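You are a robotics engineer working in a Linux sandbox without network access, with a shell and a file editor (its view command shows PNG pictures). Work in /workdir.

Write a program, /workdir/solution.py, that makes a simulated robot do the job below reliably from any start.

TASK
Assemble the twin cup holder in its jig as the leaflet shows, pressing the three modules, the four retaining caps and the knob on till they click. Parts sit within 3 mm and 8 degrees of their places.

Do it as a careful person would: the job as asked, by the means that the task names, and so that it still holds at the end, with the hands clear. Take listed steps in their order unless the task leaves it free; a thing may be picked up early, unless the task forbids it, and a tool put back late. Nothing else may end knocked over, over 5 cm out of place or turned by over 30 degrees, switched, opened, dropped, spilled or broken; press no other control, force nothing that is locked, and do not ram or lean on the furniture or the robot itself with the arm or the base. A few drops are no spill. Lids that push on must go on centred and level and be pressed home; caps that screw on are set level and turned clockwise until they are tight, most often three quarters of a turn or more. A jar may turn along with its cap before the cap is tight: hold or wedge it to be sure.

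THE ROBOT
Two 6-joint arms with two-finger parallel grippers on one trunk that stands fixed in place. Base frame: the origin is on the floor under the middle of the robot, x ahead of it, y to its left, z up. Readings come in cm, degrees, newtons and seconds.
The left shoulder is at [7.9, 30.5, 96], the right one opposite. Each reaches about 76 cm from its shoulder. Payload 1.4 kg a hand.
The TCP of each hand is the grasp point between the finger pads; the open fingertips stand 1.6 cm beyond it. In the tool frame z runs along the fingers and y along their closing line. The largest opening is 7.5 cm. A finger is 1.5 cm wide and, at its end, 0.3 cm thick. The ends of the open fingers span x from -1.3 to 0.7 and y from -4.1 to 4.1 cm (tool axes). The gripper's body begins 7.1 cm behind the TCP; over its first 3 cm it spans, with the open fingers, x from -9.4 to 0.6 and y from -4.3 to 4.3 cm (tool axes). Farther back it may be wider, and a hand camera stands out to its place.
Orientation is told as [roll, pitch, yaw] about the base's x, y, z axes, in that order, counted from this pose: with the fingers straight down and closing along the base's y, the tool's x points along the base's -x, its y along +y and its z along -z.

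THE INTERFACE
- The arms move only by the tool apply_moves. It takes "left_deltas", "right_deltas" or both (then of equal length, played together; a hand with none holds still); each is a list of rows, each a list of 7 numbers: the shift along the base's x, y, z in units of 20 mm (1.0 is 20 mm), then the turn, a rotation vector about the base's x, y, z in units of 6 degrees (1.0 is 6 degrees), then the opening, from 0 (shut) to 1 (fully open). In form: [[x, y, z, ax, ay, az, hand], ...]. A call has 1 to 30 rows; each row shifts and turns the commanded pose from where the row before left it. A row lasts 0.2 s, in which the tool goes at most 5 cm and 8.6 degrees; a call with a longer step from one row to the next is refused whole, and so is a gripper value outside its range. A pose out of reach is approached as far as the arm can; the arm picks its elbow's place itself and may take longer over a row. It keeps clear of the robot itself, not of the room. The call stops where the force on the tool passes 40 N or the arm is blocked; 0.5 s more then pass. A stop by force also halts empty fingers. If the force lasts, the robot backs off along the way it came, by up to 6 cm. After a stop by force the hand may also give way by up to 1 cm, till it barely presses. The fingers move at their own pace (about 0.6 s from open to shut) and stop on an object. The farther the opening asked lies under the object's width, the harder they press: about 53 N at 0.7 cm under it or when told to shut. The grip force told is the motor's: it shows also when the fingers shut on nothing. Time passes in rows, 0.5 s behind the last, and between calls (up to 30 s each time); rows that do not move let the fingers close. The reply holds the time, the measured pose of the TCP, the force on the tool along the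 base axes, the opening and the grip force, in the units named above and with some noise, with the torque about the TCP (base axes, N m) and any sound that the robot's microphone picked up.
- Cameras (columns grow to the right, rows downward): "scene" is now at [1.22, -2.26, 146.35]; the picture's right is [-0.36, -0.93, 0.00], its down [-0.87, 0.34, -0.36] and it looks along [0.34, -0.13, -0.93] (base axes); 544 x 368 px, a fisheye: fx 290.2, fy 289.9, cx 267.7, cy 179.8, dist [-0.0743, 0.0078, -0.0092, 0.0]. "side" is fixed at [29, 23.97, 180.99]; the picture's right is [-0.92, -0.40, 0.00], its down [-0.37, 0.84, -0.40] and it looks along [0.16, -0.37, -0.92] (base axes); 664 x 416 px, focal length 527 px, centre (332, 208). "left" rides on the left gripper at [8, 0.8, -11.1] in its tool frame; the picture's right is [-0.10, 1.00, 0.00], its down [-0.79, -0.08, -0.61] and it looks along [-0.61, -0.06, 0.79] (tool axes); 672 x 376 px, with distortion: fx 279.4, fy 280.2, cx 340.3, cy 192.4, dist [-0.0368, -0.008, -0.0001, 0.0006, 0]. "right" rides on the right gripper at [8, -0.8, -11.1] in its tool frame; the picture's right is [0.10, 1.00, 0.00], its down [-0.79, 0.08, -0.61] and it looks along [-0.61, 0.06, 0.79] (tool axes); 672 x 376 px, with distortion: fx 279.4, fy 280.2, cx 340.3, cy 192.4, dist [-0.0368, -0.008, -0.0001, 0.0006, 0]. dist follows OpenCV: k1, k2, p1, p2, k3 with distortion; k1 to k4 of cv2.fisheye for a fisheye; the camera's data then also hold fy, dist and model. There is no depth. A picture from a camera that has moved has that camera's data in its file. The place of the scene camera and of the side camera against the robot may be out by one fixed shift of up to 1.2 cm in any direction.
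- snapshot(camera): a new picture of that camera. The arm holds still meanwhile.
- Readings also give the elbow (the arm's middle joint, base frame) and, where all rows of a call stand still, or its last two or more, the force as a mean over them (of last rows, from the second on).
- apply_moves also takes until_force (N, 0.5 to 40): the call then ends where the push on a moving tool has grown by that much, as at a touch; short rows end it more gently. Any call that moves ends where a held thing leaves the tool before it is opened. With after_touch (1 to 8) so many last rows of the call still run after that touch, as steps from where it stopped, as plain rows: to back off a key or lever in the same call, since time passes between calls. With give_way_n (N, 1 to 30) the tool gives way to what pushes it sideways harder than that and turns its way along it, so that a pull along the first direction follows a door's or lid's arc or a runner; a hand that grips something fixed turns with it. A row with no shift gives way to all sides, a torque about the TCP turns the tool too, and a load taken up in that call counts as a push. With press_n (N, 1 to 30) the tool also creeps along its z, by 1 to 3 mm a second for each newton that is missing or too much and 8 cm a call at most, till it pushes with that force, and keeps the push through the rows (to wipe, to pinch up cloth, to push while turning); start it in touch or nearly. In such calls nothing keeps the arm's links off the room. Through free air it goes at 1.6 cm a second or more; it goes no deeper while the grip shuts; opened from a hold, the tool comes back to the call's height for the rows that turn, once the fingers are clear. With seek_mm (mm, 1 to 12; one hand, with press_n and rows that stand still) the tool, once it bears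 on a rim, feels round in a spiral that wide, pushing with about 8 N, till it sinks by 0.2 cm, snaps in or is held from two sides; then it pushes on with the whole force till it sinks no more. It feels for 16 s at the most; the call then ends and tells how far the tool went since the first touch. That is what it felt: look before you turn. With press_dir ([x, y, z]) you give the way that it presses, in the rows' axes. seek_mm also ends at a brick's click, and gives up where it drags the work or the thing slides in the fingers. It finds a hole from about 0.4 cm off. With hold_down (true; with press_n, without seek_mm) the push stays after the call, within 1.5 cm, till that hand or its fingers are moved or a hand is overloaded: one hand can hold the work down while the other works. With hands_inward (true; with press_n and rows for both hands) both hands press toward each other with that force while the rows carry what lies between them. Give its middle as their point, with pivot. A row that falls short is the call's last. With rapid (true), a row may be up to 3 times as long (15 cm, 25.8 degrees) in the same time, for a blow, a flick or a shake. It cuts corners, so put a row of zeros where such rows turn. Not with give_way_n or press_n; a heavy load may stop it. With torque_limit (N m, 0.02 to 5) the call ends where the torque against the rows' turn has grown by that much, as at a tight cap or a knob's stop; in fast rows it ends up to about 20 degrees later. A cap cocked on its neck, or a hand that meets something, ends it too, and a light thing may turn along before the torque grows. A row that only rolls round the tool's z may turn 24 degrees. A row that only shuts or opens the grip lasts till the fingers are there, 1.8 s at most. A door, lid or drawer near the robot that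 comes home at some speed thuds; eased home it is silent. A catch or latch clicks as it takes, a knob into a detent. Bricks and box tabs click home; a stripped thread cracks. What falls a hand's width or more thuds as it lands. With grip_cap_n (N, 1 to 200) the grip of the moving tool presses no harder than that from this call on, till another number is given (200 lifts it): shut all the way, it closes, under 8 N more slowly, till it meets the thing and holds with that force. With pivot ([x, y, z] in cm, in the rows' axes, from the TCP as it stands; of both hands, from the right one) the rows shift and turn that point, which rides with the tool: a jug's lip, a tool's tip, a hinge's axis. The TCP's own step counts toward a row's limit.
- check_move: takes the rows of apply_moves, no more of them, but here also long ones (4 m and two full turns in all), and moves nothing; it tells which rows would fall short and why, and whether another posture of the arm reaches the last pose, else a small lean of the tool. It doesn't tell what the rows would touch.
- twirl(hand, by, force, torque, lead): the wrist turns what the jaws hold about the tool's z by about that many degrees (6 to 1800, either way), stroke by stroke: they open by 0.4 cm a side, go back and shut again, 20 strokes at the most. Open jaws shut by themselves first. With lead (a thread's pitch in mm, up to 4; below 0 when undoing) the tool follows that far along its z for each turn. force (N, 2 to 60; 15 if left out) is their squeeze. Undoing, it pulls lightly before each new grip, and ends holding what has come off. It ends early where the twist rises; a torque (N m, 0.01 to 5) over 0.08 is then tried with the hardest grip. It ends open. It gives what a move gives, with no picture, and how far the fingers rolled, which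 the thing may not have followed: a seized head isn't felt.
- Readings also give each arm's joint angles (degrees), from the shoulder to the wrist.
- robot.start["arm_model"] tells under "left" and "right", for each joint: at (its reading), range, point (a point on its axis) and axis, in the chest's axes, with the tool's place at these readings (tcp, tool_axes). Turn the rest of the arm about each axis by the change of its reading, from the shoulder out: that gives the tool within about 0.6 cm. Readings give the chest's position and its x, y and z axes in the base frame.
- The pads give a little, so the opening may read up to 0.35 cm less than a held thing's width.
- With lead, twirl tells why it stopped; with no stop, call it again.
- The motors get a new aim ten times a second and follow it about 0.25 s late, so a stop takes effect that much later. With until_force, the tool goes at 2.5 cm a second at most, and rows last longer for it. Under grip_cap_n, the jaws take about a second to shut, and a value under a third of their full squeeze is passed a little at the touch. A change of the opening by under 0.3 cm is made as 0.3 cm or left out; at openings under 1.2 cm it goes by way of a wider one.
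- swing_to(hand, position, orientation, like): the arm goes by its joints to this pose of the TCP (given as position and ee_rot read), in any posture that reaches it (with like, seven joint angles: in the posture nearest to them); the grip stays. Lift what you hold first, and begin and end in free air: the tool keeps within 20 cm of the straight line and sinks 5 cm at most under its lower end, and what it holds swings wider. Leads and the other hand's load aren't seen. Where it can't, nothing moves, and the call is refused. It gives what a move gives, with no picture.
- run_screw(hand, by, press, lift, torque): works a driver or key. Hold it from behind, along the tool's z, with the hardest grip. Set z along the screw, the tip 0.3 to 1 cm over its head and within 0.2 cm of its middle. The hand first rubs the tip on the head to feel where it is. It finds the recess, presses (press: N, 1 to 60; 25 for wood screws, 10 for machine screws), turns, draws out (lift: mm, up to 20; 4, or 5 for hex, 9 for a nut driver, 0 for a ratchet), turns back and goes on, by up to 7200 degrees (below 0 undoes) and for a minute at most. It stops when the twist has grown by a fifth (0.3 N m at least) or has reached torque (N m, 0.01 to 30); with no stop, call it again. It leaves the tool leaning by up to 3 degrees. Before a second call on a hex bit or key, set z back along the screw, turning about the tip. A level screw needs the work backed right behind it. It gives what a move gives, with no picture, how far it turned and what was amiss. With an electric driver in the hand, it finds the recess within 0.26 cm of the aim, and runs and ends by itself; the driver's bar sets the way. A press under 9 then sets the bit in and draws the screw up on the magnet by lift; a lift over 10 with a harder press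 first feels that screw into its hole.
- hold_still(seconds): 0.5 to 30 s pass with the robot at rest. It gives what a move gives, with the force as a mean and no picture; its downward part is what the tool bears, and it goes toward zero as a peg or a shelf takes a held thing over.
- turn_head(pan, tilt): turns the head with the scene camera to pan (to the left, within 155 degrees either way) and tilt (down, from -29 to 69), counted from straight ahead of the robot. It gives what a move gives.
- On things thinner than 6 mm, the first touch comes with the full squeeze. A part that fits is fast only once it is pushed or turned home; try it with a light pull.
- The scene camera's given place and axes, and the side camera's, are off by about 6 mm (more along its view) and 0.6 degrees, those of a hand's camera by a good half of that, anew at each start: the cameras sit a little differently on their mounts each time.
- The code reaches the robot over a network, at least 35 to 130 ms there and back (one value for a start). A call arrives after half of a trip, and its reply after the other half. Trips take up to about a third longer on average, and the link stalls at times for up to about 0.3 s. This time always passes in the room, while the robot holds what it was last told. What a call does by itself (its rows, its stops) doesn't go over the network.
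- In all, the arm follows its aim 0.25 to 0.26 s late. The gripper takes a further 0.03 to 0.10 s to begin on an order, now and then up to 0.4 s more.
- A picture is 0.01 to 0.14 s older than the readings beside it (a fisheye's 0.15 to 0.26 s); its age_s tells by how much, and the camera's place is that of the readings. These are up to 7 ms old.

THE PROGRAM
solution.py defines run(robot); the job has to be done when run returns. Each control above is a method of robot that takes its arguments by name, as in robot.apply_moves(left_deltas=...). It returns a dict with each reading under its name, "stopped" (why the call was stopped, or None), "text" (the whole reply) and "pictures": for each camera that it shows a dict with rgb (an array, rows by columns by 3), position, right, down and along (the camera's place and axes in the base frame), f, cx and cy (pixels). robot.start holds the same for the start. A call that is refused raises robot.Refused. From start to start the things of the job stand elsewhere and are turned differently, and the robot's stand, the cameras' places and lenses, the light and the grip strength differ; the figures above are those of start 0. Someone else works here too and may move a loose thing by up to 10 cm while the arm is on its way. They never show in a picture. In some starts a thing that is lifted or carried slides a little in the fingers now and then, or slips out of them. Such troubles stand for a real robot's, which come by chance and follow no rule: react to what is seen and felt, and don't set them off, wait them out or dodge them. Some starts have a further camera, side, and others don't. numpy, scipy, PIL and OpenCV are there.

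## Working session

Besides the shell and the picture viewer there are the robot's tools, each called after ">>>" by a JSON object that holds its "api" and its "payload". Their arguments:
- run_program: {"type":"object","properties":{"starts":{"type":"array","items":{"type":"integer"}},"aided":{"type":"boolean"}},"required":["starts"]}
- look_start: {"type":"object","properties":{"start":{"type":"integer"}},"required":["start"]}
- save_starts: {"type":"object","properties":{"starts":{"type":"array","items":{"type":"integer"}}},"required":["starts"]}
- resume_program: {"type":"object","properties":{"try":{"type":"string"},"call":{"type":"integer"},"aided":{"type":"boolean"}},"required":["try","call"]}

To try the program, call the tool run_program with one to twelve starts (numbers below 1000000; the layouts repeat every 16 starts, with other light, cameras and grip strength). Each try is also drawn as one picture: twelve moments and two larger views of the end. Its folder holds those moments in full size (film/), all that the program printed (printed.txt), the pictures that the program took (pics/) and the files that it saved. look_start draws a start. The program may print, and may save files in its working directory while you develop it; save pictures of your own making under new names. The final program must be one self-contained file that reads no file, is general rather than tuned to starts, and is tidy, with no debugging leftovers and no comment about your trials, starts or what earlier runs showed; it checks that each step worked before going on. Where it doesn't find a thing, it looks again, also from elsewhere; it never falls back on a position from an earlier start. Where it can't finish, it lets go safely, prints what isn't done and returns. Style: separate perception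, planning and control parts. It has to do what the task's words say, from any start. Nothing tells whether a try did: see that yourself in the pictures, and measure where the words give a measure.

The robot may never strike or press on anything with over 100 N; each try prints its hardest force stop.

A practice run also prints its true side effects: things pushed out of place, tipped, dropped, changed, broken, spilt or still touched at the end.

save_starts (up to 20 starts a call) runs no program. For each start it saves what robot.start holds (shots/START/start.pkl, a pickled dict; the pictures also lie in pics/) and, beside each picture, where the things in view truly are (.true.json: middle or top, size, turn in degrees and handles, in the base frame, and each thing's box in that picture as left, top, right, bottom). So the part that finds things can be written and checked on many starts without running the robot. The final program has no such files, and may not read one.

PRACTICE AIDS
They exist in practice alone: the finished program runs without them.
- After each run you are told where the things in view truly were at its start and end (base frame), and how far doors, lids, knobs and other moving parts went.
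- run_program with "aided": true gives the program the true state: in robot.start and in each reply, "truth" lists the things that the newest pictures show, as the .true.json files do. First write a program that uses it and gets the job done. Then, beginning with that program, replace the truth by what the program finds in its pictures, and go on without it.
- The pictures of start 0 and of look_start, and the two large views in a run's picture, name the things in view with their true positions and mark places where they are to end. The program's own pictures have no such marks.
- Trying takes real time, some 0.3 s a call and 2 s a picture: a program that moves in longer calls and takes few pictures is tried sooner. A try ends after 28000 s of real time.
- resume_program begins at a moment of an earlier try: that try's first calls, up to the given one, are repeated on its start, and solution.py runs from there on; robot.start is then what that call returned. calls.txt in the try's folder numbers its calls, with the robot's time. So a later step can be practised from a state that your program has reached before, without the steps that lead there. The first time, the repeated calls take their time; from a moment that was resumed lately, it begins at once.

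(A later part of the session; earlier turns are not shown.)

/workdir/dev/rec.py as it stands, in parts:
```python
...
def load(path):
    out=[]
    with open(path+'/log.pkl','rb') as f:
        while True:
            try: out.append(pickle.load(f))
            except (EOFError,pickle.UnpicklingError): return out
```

```bash
cd /workdir/dev && cat src/62_grasps.py src/63_drags.py src/64_paths.py src/66_views.py
```

```text
# ======================================================================================
# Planning: grasps and regrasps
# ======================================================================================

ANGLE_STEP = 5.0
OPENING_MARGIN, RELEASE_MARGIN = 1.2, 0.7
MOVE_COST = 5.0


class Grasps:
    """Tool poses in a part's frame: each of its grips, from either side, at every angle about the closing line."""

    def __init__(self, kind):
        angles = np.arange(0, 360, ANGLE_STEP)
        poses = []
        for grip, side in itertools.product(kind.grips, (1, -1)):
            ahead = unit(np.cross(side * grip.axis, X_AXIS if grip.axis[2] > 0.9 else -Z_AXIS))
            frame = np.array([ahead, side * grip.axis, np.cross(ahead, side * grip.axis)]).T
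            poses.append(pose(frame @ rot(1, angles), grip.point) @ shift(*-PAD))
        self.poses = np.concatenate(poses)
        self.widths, self.costs = (np.repeat(values, 2 * len(angles)) for values in
                                   zip(*((grip.width, grip.cost) for grip in kind.grips)))
        if kind.flat:
            self.poses[:, 2, 3] += 0.06 - finger_points(self.poses, self.widths)[..., 2].min(1)
        free = kind.shape.distance(finger_points(self.poses, self.widths + 0.4)).min(1)
        self.costs = self.costs + NEVER * (free < -0.03)

    @staticmethod
    def turned(values, steps):
        """For each grasp, the value of the grasp that lies so many angle steps on."""
        count = round(360 / ANGLE_STEP)
        by_angle = values.reshape(*values.shape[:-1], values.shape[-1] // count, count)
        return np.roll(by_angle, -steps, -1).reshape(values.shape)


GRASPS = {kind: Grasps(kind) for kind in KINDS.values()}


@dataclass
class Move:
    """One pick and place: the tool's pose in the part's frame, and the pose that the part is brought to."""
    hand: str
    grasp: np.ndarray
    width: float
    goal: np.ndarray
    cost: float
    place: int = None       # the index of the place in the housing; None for a stop on the table
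    release: float = 0.0    # how far above its place it has to be let go
    drag: bool = False      # whether it is drawn over the table, with one finger on top of it


def pinched(held, grasp):
    """A part's pose in the tool frame once the closing jaws have centred it and turned it into line."""
    pinch, axis = carry(inverse(held), PAD), grasp[:3, 1]
    pinch = pinch - axis * ((pinch - carry(grasp, PAD)) @ axis)
    swing = np.cross(held[:3, :3] @ axis, Y_AXIS)
    axes = turn(unit(swing) * np.arcsin(norm(swing)) / DEG) @ held[:3, :3]
    return pose(axes, PAD - axes @ pinch)


def lean_of(tools):
    return np.arccos(np.clip(-tools[..., 2, 2], -1, 1)) / DEG


class Router:
    """Finds the cheapest way for a part into the housing, with stops on the table to take it anew."""

    TILTS = (0, 1, -1, 2, -2)       # angle steps by which a part may lean when it is set down

    def __init__(self, kind, space, world):
        self.kind, self.space, self.world, self.housing = kind, space, world, world.housing
        self.grasps = GRASPS[kind]

    def _rate(self, poses, grasps, widths, costs, extra):
        """Costs by part pose, hand and grasp, and for each the best of the part's like turns."""
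        turns = self.kind.symmetries
        total = np.full((len(poses), len(HANDS), len(grasps), len(turns)), NEVER, np.float32)
        ups = np.einsum("sj,kji->ski", poses[:, 2, :3], turns[:, :3, :3])
        level = np.abs(ups @ grasps[:, :3, 1].T) < 0.4
        s, k, g = np.nonzero(level & (ups @ grasps[:, :3, 2].T < -0.4) & (costs < NEVER))
        parts = (poses[:, None] @ turns)[s, k]
        tools = parts @ grasps[g]
        for h, hand in enumerate(HANDS):
            openings = None if widths is None else widths[g]
            total[s, h, g, k] = self.space.cost(hand, tools, openings) + costs[g] + extra(hand, tools, parts)
        return total.min(-1), total.argmin(-1)

    def _on_table(self, poses, grasps, widths, costs, alone=False):
        def extra(_hand, tools, _parts):
            lowest = carry(tools, FINGER_CLOUD[:10] * (1, 0, 1))[..., 2].min(-1)
            return (lean_of(tools) / 60) ** 2 + NEVER * (alone & (lowest < TABLE_Z - 0.06))
        return self._rate(poses, grasps, None if alone else widths + OPENING_MARGIN, costs, extra)

    def _fitting(self, places, grasps, widths, costs):
        """The best cost of fitting the part by hand and grasp, and the goal, place and release height for it."""
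        heights = np.arange(0, self.kind.spare + 0.01, 0.5)
        options = list(itertools.product(places, heights))
        poses = np.array([self.housing @ lifted(self.kind.places[place], height) for place, height in options])

        def extra(hand, tools, parts):
            tilted = [self.space.posture_cost(hand, parts @ self.kind.tilted(signs) @ inverse(parts) @ tools)[0]
                      for signs in self.kind.corners]
            upright = ((lean_of(tools) - 12) / 11) ** 2 + (np.maximum(tools[:, 2, 0] * 10, 0) / 4) ** 2
            return upright + np.min(tilted or [0], axis=0)

        cost, turns = self._rate(poses, grasps, widths + RELEASE_MARGIN, costs, extra)
        cost += np.array([0.6 * height for _, height in options])[:, None, None]
        best = cost.argmin(0)

        def move(h, g, grasp, total):
            place, height = options[best[h, g]]
            goal = self.housing @ self.kind.places[place] @ self.kind.symmetries[turns[best[h, g], h, g]]
            return Move(HANDS[h], grasp, widths[g], goal @ inverse(grasp @ inverse(grasps[g])), total, place, height)
        return cost.min(0), move

    def _stops(self, rests, most=7):
        """Poses at which the part can be set down, on a few free spots well within reach."""
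        kind, relief = self.kind, self.space.relief
        grid = np.stack(np.meshgrid(np.arange(30, 66, 1.5), np.arange(-55, 40, 1.5), [0.0]), -1).reshape(-1, 3)
        reach = np.min([norm(grid[:, :2] - BASE[hand][:2], axis=1) for hand in HANDS], axis=0)
        width = np.ptp(kind.shape.vertices[:, 1]) / 2 if kind.shape.radius > 3 else kind.shape.radius
        rings = np.c_[np.vstack([circle(r, step=15) for r in np.arange(0.5, width + 2.0)]), np.zeros(
            24 * len(np.arange(0.5, width + 2.0)))]
        free = relief.height(grid[:, None] + rings, Relief.WIDE).max(1) < TABLE_Z + 0.1
        grid, reach = (values[free & (self.world.room(grid) > width + 3)] for values in (grid, reach))
        spots = []
        merit = -np.abs(reach - 40) / 3 - np.abs(grid[:, 1] - self.housing[1, 3]) / 15
        while len(spots) < most and len(grid):
            apart = np.min([norm(grid - spot, axis=1) for spot in spots], axis=0) if spots else 0
            spots.append(grid[np.argmax(merit + np.minimum(apart, 12))])
        poses = [kind.lying(rest, kind.yaws(rest, 15.0), spot) for rest in rests for spot in spots]
        poses = np.concatenate(poses) if poses else np.zeros((0, 4, 4))
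        points = carry(poses, kind.shape.skin[::7])
        inside = self.world.room(points.reshape(-1, 3)).reshape(points.shape[:2]) > 1.5
        return poses[(inside & (relief.height(points, Relief.WIDE) < TABLE_Z + 0.1)).all(1)]

    def _via_stops(self, start, fitting):
        """Stops on the table, and by stop, hand and grasp the cost of going on by way of it."""
        grasps, kind = self.grasps, self.kind
        rest = int(np.argmin([start[2, :3] @ down for down in kind.downs]))
        sideways = [k for k, down in enumerate(kind.downs) if not down[2]][:1] * bool(kind.downs[rest][2] > 0)
        stops = self._stops({0, rest, *sideways})
        taking, turns = self._on_table(stops, grasps.poses, grasps.widths, grasps.costs, alone=True)
        tilts = self.TILTS if len(kind.downs) > 1 else self.TILTS[:1]
        setting = np.array([Grasps.turned(taking, tilt) + 0.4 * tilt ** 2 for tilt in tilts])
        tilt, setting = np.array(tilts)[setting.argmin(0)], setting.min(0)
        onward = fitting
        for _ in range(4):
            via = MOVE_COST + setting + (taking + onward).min((1, 2), keepdims=True, initial=NEVER)
            onward = np.minimum(fitting, via.min(0, initial=NEVER))

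        def move(h, g, grasp, total):
            s = via[:, h, g].argmin()
            like = Grasps.turned(np.arange(len(grasps.poses)), tilt[s, h, g])[g]
            tool = stops[s] @ kind.symmetries[turns[s, h, like]] @ grasps.poses[like]
            goal = tool @ inverse(grasp)
            goal = lifted(goal, TABLE_Z - carry(goal, kind.shape.vertices)[:, 2].min())
            return Move(HANDS[h], grasp, grasps.widths[g], goal, total)
        return via.min(0, initial=NEVER), move

    def first_move(self, start, places):
        """The first move of the best way from a pose to one of the places."""
        grasps = self.grasps
        taking, turns = (values[0] for values in self._on_table(start[None], grasps.poses, grasps.widths, grasps.costs))
        ways = [self._fitting(places, grasps.poses, grasps.widths, grasps.costs)]
        if (taking + ways[0][0]).min() > taking.min() + ways[0][0].min() + MOVE_COST:
            ways.append(self._via_stops(start, ways[0][0]))
        onward, move = min(ways, key=lambda way: (taking + way[0]).min())
        h, g = np.unravel_index((taking + onward).argmin(), taking.shape)
        return move(h, g, self.kind.symmetries[turns[h, g]] @ grasps.poses[g], (taking + onward)[h, g])


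# ======================================================================================
# Planning: drawing in a part that lies too far out to be gripped
# ======================================================================================

DRAG_COST = 30.0
FLANK_SLOPE = 0.2


def plan_drag(space, part):
    """The best move that draws a part nearer. The hand lies on its side, which is how it reaches farthest."""
    kind = part.kind
    skin = carry(part.pose, kind.shape.skin)
    top = skin[skin[:, 2] > skin[:, 2].max() - 0.1]
    leans, rolls, beyond, openings = (grid.ravel() for grid in np.meshgrid(
        np.arange(50, 76, 2.5), (-90, 90), (1.2, 0.8, 0.4, 0.0, -0.4), (0.0, 3.5, MAX_OPENING)))
    moves = []
    for hand, swerve, length in itertools.product(HANDS, np.arange(-40, 41, 10), (9.0, 6.0)):
        away = part.middle - BASE[hand]
        yaw = np.arctan2(away[1], away[0]) / DEG + swerve
        away = rot(2, yaw) @ X_AXIS
        along = (top - top.mean(0)) @ away
        edge = top.mean(0) + away * (along.min() + 1.0 if kind.flat else along.max())
        axes = attitude(yaw, leans) @ rot(2, rolls)
        tips = TIP + np.outer(-np.sign(axes[:, 2, 1]) * (openings / 2 + 0.3), Y_AXIS) - 0.3 * X_AXIS
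        tools = pose(axes, edge + np.outer(beyond, away) - np.outer(FLANK_SLOPE * np.maximum(beyond, 0), Z_AXIS)
                     - (axes @ tips[..., None])[..., 0])
        way = np.outer(np.linspace(0, length, 5), -away)
        cost = np.max([space.cost(hand, shift(*step) @ tools, openings) for step in way], 0)
        cost += 2 * (1.2 - beyond) + (leans - 50) / 10 + (9 - length) + (swerve / 30) ** 2
        cost += 15 * (space.relief.height(skin[::5] + way[:, None], Relief.NEAR).max() > TABLE_Z + 0.1)
        best = cost.argmin()
        moves.append(Move(hand, inverse(part.pose) @ tools[best], openings[best], shift(*way[-1]) @ part.pose,
                          DRAG_COST + cost[best], drag=True))
    return min(moves, key=lambda move: move.cost)


def plan_move(space, world, part):
    """The next move on a part's best way into the housing."""
    move = Router(part.kind, space, world).first_move(part.pose, world.free_places(part.kind))
    far = min(norm(part.middle[:2] - BASE[hand][:2]) for hand in HANDS) > 58
    return min(move, plan_drag(space, part), key=lambda m: m.cost) if far and move.cost > DRAG_COST else move


# ======================================================================================
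# Planning: paths
# ======================================================================================

def straight(start, end, spacing=1.0):
    """Poses along a straight way, without its start."""
    step = gap(end, start)
    count = int(max(norm(step[:3]), norm(step[3:]) / 3) / spacing) + 1
    return np.array([nudge(start, step * k / count) for k in range(1, count + 1)])


def transit(space, hand, start, end, opening, load=np.zeros((0, 3))):
    """Joint waypoints between two tool poses: up, across at the least safe height, and down.

    The load is a cloud of points in the tool frame.
    """
    calibration = space.calibrations[hand]
    cloud = np.vstack([finger_points(np.eye(4), opening), load])

    def upward(tool, height):
        tools = np.array([tool, *straight(tool, lifted(tool, max(height - tool[2, 3], 0)), 2.0)])
        return within_limits(calibration.readings(tools))

    azimuths = [calibration.readings(tool)[0] for tool in (start, end)]
    stops = [[]] + [[np.r_[azimuth, 10, 100, 70, 0, 0]] for azimuth in (np.mean(azimuths), *azimuths)]
    ways = []
    for height, via in itertools.product(min(start[2, 3], end[2, 3]) + np.arange(0, 22, 2.0), stops):
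        up, down = upward(start, height), upward(end, height)[::-1]
        corners = [up[-1], *via, down[0]]
        across = np.concatenate([np.linspace(a, b, int(np.abs(b - a).max() / 1.5) + 3)
                                 for a, b in zip(corners, corners[1:])])
        tools = calibration.rough_tools(across)
        points = np.concatenate([carry(tools, cloud), space.body_points(hand, tools, across)], -2)
        wanted = min(2.2, 0.5 + norm(np.ptp(tools[:, :3, 3], axis=0)) / 4)
        shortfall = np.maximum(wanted - space.relief.clearance(points, Relief.WIDE), 0).sum()
        ways.append((shortfall, [*up[1:], *via, *down]))
        if not shortfall:
            break
    return min(ways, key=lambda way: way[0])[1]


# ======================================================================================
# Planning: where to look and press from
# ======================================================================================

def viewpoint(space, hand, point, distance, bearing=0.0, lean=0.0):
    """The cost and the tool pose of the best view of a point, with the camera about so far from it.

    The bearing is the wanted direction of the view, counted from the line between the arm and the point.
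    """
    away = point - BASE[hand]
    bearings, leans, distances = (grid.ravel() for grid in np.meshgrid(
        np.arange(-110, 111, 10), np.arange(-20, 51, 5), distance * np.array([1, 1.2, 1.45])))
    axes = attitude(np.arctan2(away[1], away[0]) / DEG + bearings, leans)
    camera = space.calibrations[hand].camera()
    target = camera[:3, 3] + np.outer(distances, unit(camera[:3, 2] - 0.12 * camera[:3, 1]))
    tools = pose(axes, point - (axes @ target[..., None])[..., 0])
    cost = space.cost(hand, tools, lift=0.0) + ((bearings - bearing) / 25) ** 2 + ((leans - lean) / 14) ** 2
    cost += 8 * (distances / distance - 1)
    cost += NEVER * (space.relief.clearance(finger_points(tools, MAX_OPENING), Relief.WIDE) < 1.5)
    return cost.min(), tools[cost.argmin()]


def plan_poke(space, hand, point, opening):
    """The cost and the tool pose of the best way to press down on a point; the wrist should bear little of it."""
    away = point - BASE[hand]
    bearings, leans = (grid.ravel() for grid in np.meshgrid(np.arange(-120, 121, 10), np.arange(5, 41, 2.5)))
    axes = attitude(np.arctan2(away[1], away[0]) / DEG + bearings, leans)
    tools = pose(axes, point - axes @ TIP_EDGE)
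    q = np.nan_to_num(space.calibrations[hand].rough_readings(tools))
    wrist = torques_for(hand, q, 30 * Z_AXIS, carry(forward(hand, q), TIP_EDGE)[:, None])[:, 3:] / STIFFNESS[3:]
    cost = space.cost(hand, tools, opening) + (norm(wrist, axis=1) / 5) ** 2 + (leans / 20) ** 2
    return cost.min(), tools[cost.argmin()]


def plan_sounding(space, hold, goal, level):
    """A pose near its goal at which a held part would rest flat on a surface of that level, or None."""
    shape = hold.part.kind.shape
    offsets = np.vstack([circle(radius, step=30) for radius in (0.6, 0.9, 1.6, 2.0, 2.5)])
    poses = pose(goal[:3, :3], np.c_[goal[:2, 3] + offsets, np.full(len(offsets), level)])
    under = carry(poses, shape.skin[shape.skin[:, 2] < 0.01])
    borne = (np.abs(space.relief.height(under, Relief.TIGHT) - level) < 0.05).mean(1)
    cost = space.finger_cost(poses @ inverse(hold.pose), np.full(len(poses), hold.width)) + norm(offsets, axis=1)
    cost += NEVER * ((borne < 0.35) | (space.relief.clearance(under, Relief.NEAR) < -0.05))
    return poses[cost.argmin()] if cost.min() < NEVER else None
```

```bash
cd /workdir/dev && cat src/70_arm.py src/72_hands.py; cat exp_debug.py; cat o.sh
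```

```text
# ======================================================================================
# Control: one arm
# ======================================================================================

class Setback(Exception):
    """A step did not work out as planned."""


class Halted(Setback):
    """A move was stopped before its end."""


class Arm:
    """Moves one arm by its joints, aiming past each target by what the joint's friction holds back."""

    def __init__(self, robot, hand):
        self.robot, self.hand = robot, hand
        self.grip, self.trend = MAX_OPENING, np.zeros(6)
        self.friction = np.array([0.37, 1.6, 1.0, 0.85, 0.7, 0.75])
        self.droop, self.lessons = np.array([0.0, -0.3, 0.0, -0.12, 0.0, 0.05]), np.zeros(6)
        self.reply = self.q = self.width = self.aim = None
        self.clicks, self.random = 0, np.random.default_rng(0)
        self._read(robot.start)
        mount = fit_camera_mount(Picture(robot.start["pictures"][hand]), camera_mount(hand), self.width)
        self.calibration = Calibration(hand, mount)

    @property
    def tool(self):
        return self.calibration.tool(self.q, self.trend)

    def _read(self, reply):
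        """Takes the joint angles from a reply, refined by the finer figures of the tool's pose."""
        side, angles = SIDE[self.hand], reply[self.hand + "_joint angles"]
        q = np.array([-side * angles[0], angles[1], angles[3], angles[4], side * (angles[5] - 90), side * angles[6]])
        rotation = Rotation.from_euler("xyz", reply[self.hand + "_ee_rot"], degrees=True).as_matrix() @ FINGERS_DOWN
        points, axes, _, tool = joint_axes(self.hand, q)
        scale = np.repeat([3.0, 1.0], 3)
        slopes = np.c_[np.cross(axes, tool[:3, 3] - points) * DEG, axes] * scale
        error = gap(pose(rotation, reply[self.hand + "_position"]), tool) * scale
        q = q + np.linalg.solve(slopes @ slopes.T + np.eye(6), slopes @ error)
        if self.q is not None:
            self.trend = np.clip(self.trend + np.where(np.abs(q - self.q) > 0.1, (q - self.q) / 0.2, 0), -1, 1)
        self.reply, self.q, self.width = reply, q, reply[self.hand + "_width"]

    def take_over(self):
        """Sets the robot's commanded pose to where the arm is, so that it is known from here on."""
        self.aim = within_limits(self.q + self.droop, 2)
        tool = forward(self.hand, self.aim)
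        angles = Rotation.from_matrix(tool[:3, :3] @ FINGERS_DOWN).as_euler("xyz", degrees=True)
        try:
            self._read(self.robot.swing_to(hand=self.hand, position=tool[:3, 3].tolist(), orientation=angles.tolist(),
                                           like=list(self.reply[self.hand + "_joint angles"])))
        except self.robot.Refused as refusal:
            log('  REFUSED', refusal)  #dbg
            self.aim = self.q

    def send(self, aims, **options):
        """Commands the joint aims, one a row."""
        rows = []
        for aim in within_limits(aims, 2):
            step = gap(forward(self.hand, aim), forward(self.hand, self.aim))
            count = int(max(norm(step[:3]) / 4.9, norm(step[3:]) / 8.5)) + 1
            rows += [[*(step / count / np.repeat([2, 6], 3)).tolist(), self.grip / MAX_OPENING]] * count
            self.aim = aim
        for first in range(0, len(rows), 30):
            self._read(self.robot.apply_moves(**{self.hand + "_deltas": rows[first:first + 30]}, **options))
            heard = str(self.reply.get("heard", ""))
            self.clicks += "snap" in heard or "click" in heard
            for key in self.reply: (key in ('stopped', 'text', 't', 'truth', 'pictures') or key.startswith(('left_', 'right_', 'chest', 'head ', 'hardest', 'stops so', 'left joints', 'right joints', 'stopped'))) or log('  TEXT', key, self.reply[key])  #dbg
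            reason = self.reply["stopped"] or "out of reach" * ("out of reach" in self.reply["text"])
            if reason:
                log('  HALT', reason, self.aim - self.q)  #dbg
                self.take_over()
                raise Halted(reason)

    def aims_for(self, targets):
        """The aims that draw the joints through the targets; a joint at rest is left in balance."""
        here, aims = self.q, []
        drag = np.zeros(6)
        for target in targets:
            moving = np.abs(target - here) > 0.02
            drag = np.where(moving, np.sign(target - here), drag)
            here = np.where(moving, target, here)
            aims.append(here + self.droop + drag * self.friction)
        return aims

    def follow(self, targets, rest=1, free=False):
        """Runs through the joint targets, one a row, and rests for some rows. In free air it learns the friction."""
        start, aims = self.q, self.aims_for(targets)
        self.send(aims + aims[-1:] * rest)
        if free and rest:
            lead = self.aim - targets[-1] - self.droop
            path = np.array([start, *targets])
            run = np.sign(lead) * (targets[-1] - path)
            clear = (run.max(0) > 1.0) & (run.min(0) > -0.02) & (np.abs(lead) > 0.1)
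            rate = clear * np.maximum(1 / (4 + self.lessons), 0.06)
            short = np.clip(targets[-1] - self.q, -0.6, 0.6)
            self.friction, self.droop = self.friction + rate * short * np.sign(lead), self.droop + rate * short
            self.lessons += clear

    def glide(self, waypoints, rest=1, pace=1.0, free=False):
        """Moves smoothly through the joint waypoints."""
        path = np.array([self.q, *within_limits(waypoints)])
        tools = forward(self.hand, path)
        steps = gap(tools[1:], tools[:-1])
        rows = np.max([norm(steps[:, :3], axis=1) / 4, norm(steps[:, 3:], axis=1) / 7,
                       np.abs(np.diff(path, axis=0)).max(1) / 7], axis=0) / pace
        marks = np.r_[0, np.cumsum(rows + 1e-6)]
        count = int(marks[-1] + min(2.0, 2 * marks[-1])) + 1
        speed = np.minimum(np.minimum(np.arange(1, count + 1), np.arange(count, 0, -1)), 3)
        places = np.cumsum(speed) / speed.sum() * marks[-1]
        self.follow(np.stack([np.interp(places, marks, joint) for joint in path.T], 1), rest, free)

    def readings_for(self, tools):
        """The joint readings along a way of tool poses, with the play that the way takes up."""
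        rough = self.calibration.readings(tools, self.trend)
        trend = np.clip(self.trend + (rough - self.calibration.readings(self.tool, self.trend)) / 0.2, -1, 1)
        return self.calibration.readings(tools, trend)

    def slide(self, tool, pace=0.3, free=False):
        """Moves the tool straight to a pose."""
        self.glide(self.readings_for(straight(self.tool, tool)), 1, pace, free)

    def wrist_step(self, point, offset, yaw=0.0):
        """The step of shoulder and wrist that shifts a point on the tool and turns it about the vertical."""
        points, axes, _, tool = joint_axes(self.hand, self.q + self.calibration.values[9:15])
        slopes = np.c_[np.cross(axes, carry(tool, point) - points) * DEG, axes[:, 2]]
        step = np.zeros(6)
        step[[1, 3, 4, 5]] = np.linalg.solve(slopes[[1, 3, 4, 5]].T, np.r_[offset, yaw])
        return step

    def trim(self, held, goal, tolerance=0.1, tries=8):
        """Brings a frame that rides on the tool to a pose, with the joints that move most finely."""
        extra = np.zeros(6)
        for _ in range(tries):
            error = gap(goal, self.tool @ held)
            if norm(error[:3]) > 1.0 or norm(error[3:5]) > 1.8:
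                self.slide(goal @ inverse(held), 0.15)
                continue
            if np.abs(error[:3] * (1, 1, 0.4)).max() < tolerance and abs(error[5]) < 0.7:
                return True
            step = self.wrist_step(held[:3, 3], error[:3], error[5])
            step *= np.abs(step) > np.array([0, 1.6, 0, 1.2, 1.6, 0]) * tolerance + (0, 0, 0, 0, 0, 0.4)
            start = self.q
            self.send([self.aims_for([start + step])[0] + extra * (extra * step > 0)] * 2)
            log('    trim', step[[1, 3, 4, 5]], self.q - start)  #dbg
            stuck = (step != 0) & (np.abs(self.q - start) < 0.05)
            extra = np.where(stuck, extra * (extra * step > 0) + 0.15 * np.sign(step), 0)
        return False

    def arc(self, tool, point, height):
        """The pose that a tool pose becomes when the shoulder alone raises a point on it by a height."""
        points, axes, _, _ = joint_axes(self.hand, self.calibration.readings(tool) + self.calibration.values[9:15])
        centre = points[1] + self.calibration.values[:3]
        angle = height / np.cross(axes[1], carry(tool, point) - centre)[2] / DEG
        return shift(*centre) @ pose(turn(axes[1] * angle)) @ shift(*-centre) @ tool

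    def lower(self, point, depth, force=0.0):
        """Lowers a point on the tool with the shoulder alone, while friction holds the other joints."""
        step = self.wrist_step(point, -depth * Z_AXIS) * np.eye(6)[1]
        shares = np.linspace(0, 1, int(abs(depth) / 0.3) + 3)[1:]
        self.push([self.q + step * share for share in shares], np.outer(shares ** 3, -force * Z_AXIS), point)

    def push(self, targets, forces, point, rest=1):
        """Runs through the joint targets while a point on the tool puts the forces (N) on what it touches."""
        aims = [aim + torques_for(self.hand, q, force, carry(forward(self.hand, q), point)) / STIFFNESS
                for aim, q, force in zip(self.aims_for(targets), targets, forces)]
        self.send(aims + aims[-1:] * rest)

    def stir(self, point, radius, force, yaw=0.0):
        """Rubs a point on the tool round in a widening circle with the wrist, while it presses down."""
        angles = np.arange(1, 17) * 45.0 + self.random.uniform(0, 360)
        sizes = np.interp(np.arange(16), (0, 10, 14, 15), (0.4, 1, 1, 0))
        steps = [self.wrist_step(point, rot(2, angle) @ X_AXIS * radius * size, yaw * size * np.sin(0.6 * angle * DEG))
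                 for angle, size in zip(angles, sizes)]
        targets = self.q + np.array(steps) * (0, 0, 0, 1, 1, 1) + np.outer(np.arange(1, 17), np.eye(6)[1]) * 0.025
        self.push(targets, [-force * Z_AXIS] * len(targets), point)

    def press(self, point, forces):
        """Presses down with a point on the tool, harder and harder, till something clicks; tells whether it did."""
        before, last = self.clicks, 3.0
        try:
            for force in forces:
                target = self.q + self.wrist_step(point, -0.1 * Z_AXIS) * np.eye(6)[1]
                self.push([target] * 3, np.outer(np.linspace(last, force, 4)[1:], -Z_AXIS), point)
                last = force
                log(' press', force, carry(self.tool, point)[2] - HOUSING_TOP + 0.022 * force, self.reply[self.hand + '_wrist_force'], self.clicks - before, self.aim - self.q)  #dbg
                if self.clicks > before:
                    break
            self.push([self.q] * 3, np.outer((0.6, 0.3, 0.0), -last * Z_AXIS), point, 0)
            self.relax()
        except Halted:
            pass
        return self.clicks > before

        self.grip = float(np.clip(opening, 0, MAX_OPENING))
        self.send([self.aim])

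    def relax(self):
        """Takes all push out of the arm, without moving it."""
        self.send([self.q + self.droop])

    def look(self):
        """A picture from the hand's camera, placed by the calibration."""
        picture = Picture(self.robot.snapshot(camera=self.hand)["pictures"][self.hand])
        self.place(picture)
        picture.cover_hand(self.tool, self.width)
        return picture

    def place(self, picture):
        picture.pose = self.tool @ self.calibration.camera()


# ======================================================================================
# Control: both arms, and looking about
# ======================================================================================

class Hands:
    """Moves the two arms over the bench, one at a time."""

    def __init__(self, arms, world):
        self.arms, self.world = arms, world

    @property
    def clicks(self):
        return sum(arm.clicks for arm in self.arms.values())

    def space(self, without=None):
        return Space(Relief(self.world, without), {hand: arm.calibration for hand, arm in self.arms.items()})

    def _go(self, arm, tool, hold=None):
        load = carry(hold.pose, hold.part.kind.shape.skin[::5]) if hold else np.zeros((0, 3))
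        arm.calibration.local = np.eye(4)
        arm.glide(transit(self.space(hold and hold.part), arm.hand, arm.tool, tool, max(arm.width, arm.grip), load),
                  free=True)

    def park(self, but=None):
        for arm in self.arms.values():
            if arm is not but and norm(arm.tool[:3, 3] - PARK[arm.hand][:3, 3]) > 5:
                self._go(arm, PARK[arm.hand])

    def travel(self, arm, tool, hold=None):
        self.park(but=arm)
        self._go(arm, tool, hold)

    def face(self, point, distance, bearing=0.0, lean=0.0, hands=HANDS):
        """Brings a hand's camera to look at a point; gives that arm, or None if none can."""
        space, options = self.space(), []
        for hand in hands:
            cost, tool = viewpoint(space, hand, point, distance, bearing, lean)
            options.append((cost + norm(self.arms[hand].tool[:3, 3] - point) / 15, hand, tool))
        cost, hand, tool = min(options, key=lambda option: option[0])
        if cost >= NEVER:
            return None
        self.arms[hand].grip = MAX_OPENING
        self.travel(self.arms[hand], tool)
        return self.arms[hand]


def find_housing(robot, arms):
    """The housing's pose. Each arm whose camera shows it gets its first calibration from that."""
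    pictures = {camera: Picture(data) for camera, data in robot.start["pictures"].items()}
    for hand, arm in arms.items():
        arm.place(pictures[hand])
        pictures[hand].cover_hand(arm.tool, arm.width)
    for pan in (0, -30, 30, -15, None):
        fits = {camera: fit for camera, picture in pictures.items() if (fit := discover_housing(picture))}
        if fits:
            break
        if pan is None:
            raise Setback("the housing is nowhere to be seen")
        robot.turn_head(pan=pan, tilt=60)
        for arm in arms.values():
            arm.glide([arm.calibration.readings(pose(attitude(pan - 20 * SIDE[arm.hand], 20), PARK[arm.hand][:3, 3]))])
        pictures = {hand: arm.look() for hand, arm in arms.items()}
        pictures["scene"] = Picture(robot.snapshot(camera="scene")["pictures"]["scene"])
    housing = agreed_housing(fits)
    for hand, arm in arms.items():
        if hand in fits and norm(fits[hand].pose[:3, 3] - housing[:3, 3]) < 8:
            arm.calibration.learn(arm.q, arm.trend, pictures[hand], fits[hand], housing)
    return housing


class Scout:
    """Looks about with the hands' cameras, to calibrate the arms and to find the parts."""

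    HOUSING_VIEWS = ((30, 0, 10), (22, 60, 5), (22, 0, 35), (22, -60, 5), (26, 30, 20), (26, -30, 20), (34, 0, 25))
    SPOTS = [(x, y) for k, y in enumerate((-10, 6, 21)) for x in (-36, -21, -6, 9, 24)[::(-1) ** k]]

    def __init__(self, hands, watcher):
        self.hands, self.watcher, self.world = hands, watcher, hands.world

    def calibrate(self, hand):
        good = 0
        for view in self.HOUSING_VIEWS:
            arm = self.hands.face(self.world.housing[:3, 3], *view, hands=[hand])
            good += bool(arm) and self.watcher.anchor(arm, arm.look(), doubt=1.0 if arm.calibration.views else 2.5)
            if good == 4:
                return
        if good < 2:
            raise Setback(f"the {hand} hand's camera can't make out the housing")

    def _photograph(self, survey, spot, distance, bearing=0.0, hands=HANDS):
        arm = self.hands.face(spot, distance, bearing, hands=hands)
        if arm:
            picture = arm.look()
            self.watcher.anchor(arm, picture)
            survey.add(picture, spot)

    def sweep(self, offset=(0, 0), bearing=0.0, first=False):
        """Pictures of the whole bench, each spot taken by the nearer hand."""
        survey = Survey(self.world)
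        spots = [carry(self.world.housing, (x + offset[0], y + offset[1], TABLE_Z - HOUSING_TOP)) for x, y in self.SPOTS]
        for hand in HANDS:
            if first:
                self.calibrate(hand)
            for spot in spots:
                if hand == min(HANDS, key=lambda h: norm(spot - BASE[h])):
                    self._photograph(survey, spot, 33, bearing, [hand])
        return survey

    def take_stock(self):
        """Calibrates the arms and finds the parts, the large ones first."""
        kinds = sorted(KINDS.values(), key=lambda kind: -kind.shape.radius)
        survey = self.sweep(first=True)
        if not all([survey.complete(kind) for kind in kinds]):
            survey.views += self.sweep((5, -4), 30).views
            for kind in kinds:
                survey.complete(kind)

    def search(self, kind, place=None):
        """Looks for a missing part: about the place where it was last, then over the whole bench."""
        survey = Survey(self.world)
        for bearing in () if place is None else (0, 60, -60):
            self._photograph(survey, np.r_[place[:2], TABLE_Z], 30, bearing)
            if survey.complete(kind, True, 0.6):
                return
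        for offset, bearing in (((0, 0), -30), ((5, -4), 30)):
            survey.views += self.sweep(offset, bearing).views
            if survey.complete(kind, True):
                return
        raise Setback(f"a {kind.name} is nowhere to be seen")

    def inspect(self, part):
        """Looks at a module from several sides, till it is clear which end is its top."""
        for bearing in (0, 70, -70):
            if part.certainty < 0.2 and (arm := self.hands.face(part.middle, 20, bearing, 20)):
                self.watcher.locate(arm, part)


# ---- development harness
import os,pickle,traceback,time,rec,json
START=int(os.getcwd().split('start')[-1].split('_')[0])
CFG=json.load(open('/workdir/dev/cfg.json'))
def save_state(job,robot):
    arms=job.hands.arms; keep={h:(a.robot,a.reply) for h,a in arms.items()}
    for a in arms.values(): a.robot=None; a.reply={k:v for k,v in a.reply.items() if k!='pictures'}
    S=dict(H=job.world.housing,parts=[(p.kind.name,p.pose,p.certainty,p.place) for p in job.world.parts],arms={h:({k:v for k,v in a.__dict__.items() if k!='calibration'},a.calibration.__dict__) for h,a in arms.items()})
    pickle.dump(S,open(f'state_{robot.n}.pkl','wb'))
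    for h,a in arms.items(): a.robot,a.reply=keep[h]
    log('STATE',robot.n,'cpu',time.process_time())
def load_state(robot,path):
    S=pickle.load(open(path,'rb')); job=Job.__new__(Job); arms={}
    for h,(d,c) in S['arms'].items():
        a=arms[h]=Arm.__new__(Arm); a.__dict__.update(d); a.robot=robot; a.calibration=Calibration.__new__(Calibration); a.calibration.__dict__.update(c)
    job.world=World(S['H']); job.world.parts=[Part(KINDS[n],w,c,p) for n,w,c,p in S['parts']]
    job.hands,job.watcher=Hands(arms,job.world),Watcher(job.world); job.scout=Scout(job.hands,job.watcher); job.handler=Handler(job.hands,job.watcher,job.scout)
    return job
def run(robot):
    robot=rec.Rec(robot); plan=CFG.get(str(START),CFG.get('all'))
    try:
        if CFG.get('resume'): robot.n=int(CFG['resume'].split('_')[-1][:-4]); job=load_state(robot,CFG['resume'])
        else: job=Job(robot); robot.note('H',H=job.world.housing); job.scout.take_stock(); save_state(job,robot)
        log('STOCK',[(k.name,job.world.missing(k)) for k in KINDS.values() if job.world.missing(k)])
        for name in plan or [k.name for k in KINDS.values() for _ in job.world.free_places(k)]:
            if name=='far':
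                far=lambda p:min(norm(p.middle[:2]-BASE[h][:2]) for h in HANDS)
                for n in range(3):
                    p=max(job.world.loose(),key=far); log('FAR',p.kind.name,far(p))
                    if far(p)<65: break
                    job.handler.advance(p)
                    if job.world.missing(p.kind): job.scout.search(p.kind,job.handler.lost_at)
            else: job.fit_one(KINDS[name]); log('DONE',name)
            save_state(job,robot)
        job.hands.park(); log('END')
    except Exception:
        log('CRASH',traceback.format_exc()[-900:]); print(traceback.format_exc()[-200:])
#!/bin/bash
# o.sh RUN [exclude-pattern]
grep -v -E "    trim|TEXT (chest|head|hardest|stops so|left joints|right joints|stopped)|${2:-anchor}" /workdir/runs/$1/out.txt | tr -s ' ' | cut -c1-${3:-130}
```

```bash
cd /workdir/dev && cat plan_test.py; cat sm.py; python3 - <<'E'
import pickle,numpy as np
L=pickle.load(open('lay.pkl','rb'))
print(type(L), list(L)[:3] if isinstance(L,dict) else len(L))
k=list(L)[0]; print(type(L[k])); print(str(L[k])[:900])
E
```

```text
from dv import *
lay=pickle.load(open('lay.pkl','rb')); rng=np.random.default_rng(0)
def cals():
    out={}
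    for h in HANDS:
        c=Calibration(h,Fit(camera_mount(h),1,1,np.eye(6))); c.values[9:15]=rng.normal(0,1,6)*[1,.6,.5,2.5,2,2]; out[h]=c
    return out
def world_of(st):
    H,P=lay[st]; H=H.copy(); H[2,3]=HOUSING_TOP; w=World(H)
    for k,c,yaw,size in P:
        K=KINDS[kind_of(k)]; w.parts.append(Part(K,K.lying(1 if K.module else 0,yaw,c)))
    return w
if __name__=='__main__':
  for st in map(int,sys.argv[1:]):
    w=world_of(st); C=cals(); t0=time.time(); line=[]
    for K in KINDS.values():
        while w.loose(K):
            p=min(w.loose(K),key=lambda p:norm(p.middle-w.housing[:3,3])); txt=''
            for n in range(6):
                m=plan_move(Space(Relief(w,p),C),w,p)
                if m.cost>=NEVER or n==5: txt+=f' FAIL({p.pose[0,3]:.0f},{p.pose[1,3]:.0f})'; p.place=w.free_places(K)[0]; p.pose=w.housing@K.places[p.place]; break
                txt+=f' {"D"*m.drag}{m.hand[0].upper()}{lean_of(p.pose@m.grasp):.0f}>{lean_of(m.goal@m.grasp):.0f}'+(f'[{m.cost:.0f}]' if n==0 else '')
                p.pose=m.goal
                if m.place is not None: p.place=m.place; txt+=f'^{m.release}' if m.release else ''; break
                p.pose=settled(K,m.goal)
            if txt.count('>')>1+K.module or 'FAIL' in txt or m.cost>10: line.append(K.name[:4]+txt)
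    print(st,f'{time.time()-t0:.0f}s',' |'.join(line),flush=True)
"""python sm.py RUN: one-line-per-start summary"""
import sys,glob,re
for d in sorted(glob.glob(f'/workdir/runs/{sys.argv[1]}_*')):
    out=[]; att=0; plans=0
    for l in open(d+'/out.txt'):
        w=l.split()
        if len(w)<2: continue
        if w[1]=='plan': plans+=1
        if w[1]=='ATTEMPT': att+=1
        if w[1]=='DONE': out.append(f'{w[2][:2]}{plans}/{att}'); att=plans=0
        if w[1]=='SETBACK': out.append(f'<{w[0]} '+re.sub(r'.*\(.(.*).\)',r'\1',l.strip())[:44]+'>')
        if w[1]=='HALT': out.append(f'<{w[0]} HALT {" ".join(w[2:5])}>')
        if w[1] in('CRASH','END','REFUSED'): out.append(w[1]+w[0])
    print(d.split('/')[-1],*out)
<class 'dict'> [0, 1, 2]
<class 'tuple'>
(array([[ 6.123234e-17,  1.000000e+00,  0.000000e+00,  5.140000e+01],
       [-1.000000e+00,  6.123234e-17,  0.000000e+00, -1.730000e+01],
       [ 0.000000e+00,  0.000000e+00,  1.000000e+00,  8.040000e+01],
       [ 0.000000e+00,  0.000000e+00,  0.000000e+00,  1.000000e+00]]), [('mat', [41.3, 3.1, 74.4], 157.0, [7.1, 7.1, 0.9]), ('ring', [59.1, 2.6, 74.4], 18.0, [8.7, 8.7, 0.8]), ('mat', [44.0, 15.5, 74.4], 63.0, [7.1, 7.1, 0.9]), ('ring', [65.6, -39.3, 74.4], 86.0, [8.7, 8.7, 0.8]), ('finger', [38.9, -21.6, 75.4], 28.0, [2.3, 1.8, 2.9]), ('finger', [69.2, 7.1, 75.4], 62.0, [2.3, 1.8, 2.9]), ('finger', [51.4, 11.9, 75.4], -92.0, [2.3, 1.8, 2.9]), ('finger', [70.3, -1.2, 75.4], 152.0, [2.3, 1.8, 2.9]), ('finger', [50.3, 7.5, 75.4], -14.0, [2.3, 1.8, 2.9]), ('finger', [62.9, 13.5, 75.4], 179.0, [2.3, 1.8, 2.9]), ('bezel', [67.0, -17.5, 74.4], -90.0, [23.2, 11.8, 0.8]), ('charger', [55.8, 
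```

```bash
cd /workdir/dev && python3 sm.py 019
```

```text
019_start0 <97 a mat is not where it should be> ma2/1 ma2/1 gr1/1 gr2/1 gr3/1 gr2/1 gr2/1 gr2/1 di2/1 la3/1 <881 a charger is not where it should be> ch6/1 ri1/1 ri1/1 be1/1 ca1/1 ca1/1 ca1/1 ca1/1 kn1/3 END1396
019_start10 ma1/1 ma1/1 gr1/1 gr1/1 gr1/1 gr2/1 gr2/2 gr2/2 <558 HALT stopped in row> <559 ight hand): the held thing left the tool; th> di5/1 <789 HALT stopped in row> la3/1 ch3/2 ri3/1 ri1/1 <1049 a bezel is not where it should be> <1061 a bezel is not where it should be> <1072 a bezel is not where it should be> <1083 a bezel is not where it should be> be5/2 ca1/1 ca1/1 ca1/1 ca2/2 kn1/1 END1428
019_start2 ma1/3 ma3/1 gr1/1 gr1/1 gr1/1 gr2/1 gr2/1 gr2/1 di3/3 la3/1 ch3/1 <1142 a ring won't go into its place> ri3/8 ri1/3 <1293 HALT out of reach> <1294 out of reach> <1431 a bezel won't go home> <1438 a bezel is not where it should be> CRASH1549
019_start4 ma1/1 ma1/1 gr1/1 gr2/1 gr2/1 gr1/2 gr2/1 gr2/1 di2/1 la3/1 <770 a charger is not where it should be> <818 the grip missed a charger> <819 a charger is not where it should be> CRASH914
019_start6 ma1/1 ma2/1 gr2/1 gr2/1 gr2/1 gr2/2 gr5/1 gr1/1 di3/1 la2/1 ch3/1 ri2/1 ri2/2 <1128 the grip missed a bezel> <1309 a bezel won't go into its place> <1311 a bezel is not where it should be> <1498 HALT stopped in row> <1498 ight hand): the held thing left the tool; th> CRASH1616
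019_start9 ma1/1 <164 a mat is not where it should be> ma4/2 gr1/1 gr1/1 gr1/1 gr1/1 gr2/1 <530 a grip finger is not where it should be> gr3/1 di2/1 la2/2 ch3/1 ri1/1 ri1/1 be1/1 ca1/1 ca1/1 <1131 a cap is not where it should be> <1140 a cap is not where it should be> <1151 a cap is not where it should be> <1161 a cap is not where it should be> <1172 a cap is not where it should be> <1182 a cap is not where it should be> <1193 a cap is not where it should be> <1204 a cap is not where it should be> <1214 a cap is not where it should be> <1224 a cap is not where it should be> <1235 a cap is not where it should be> CRASH1235
```

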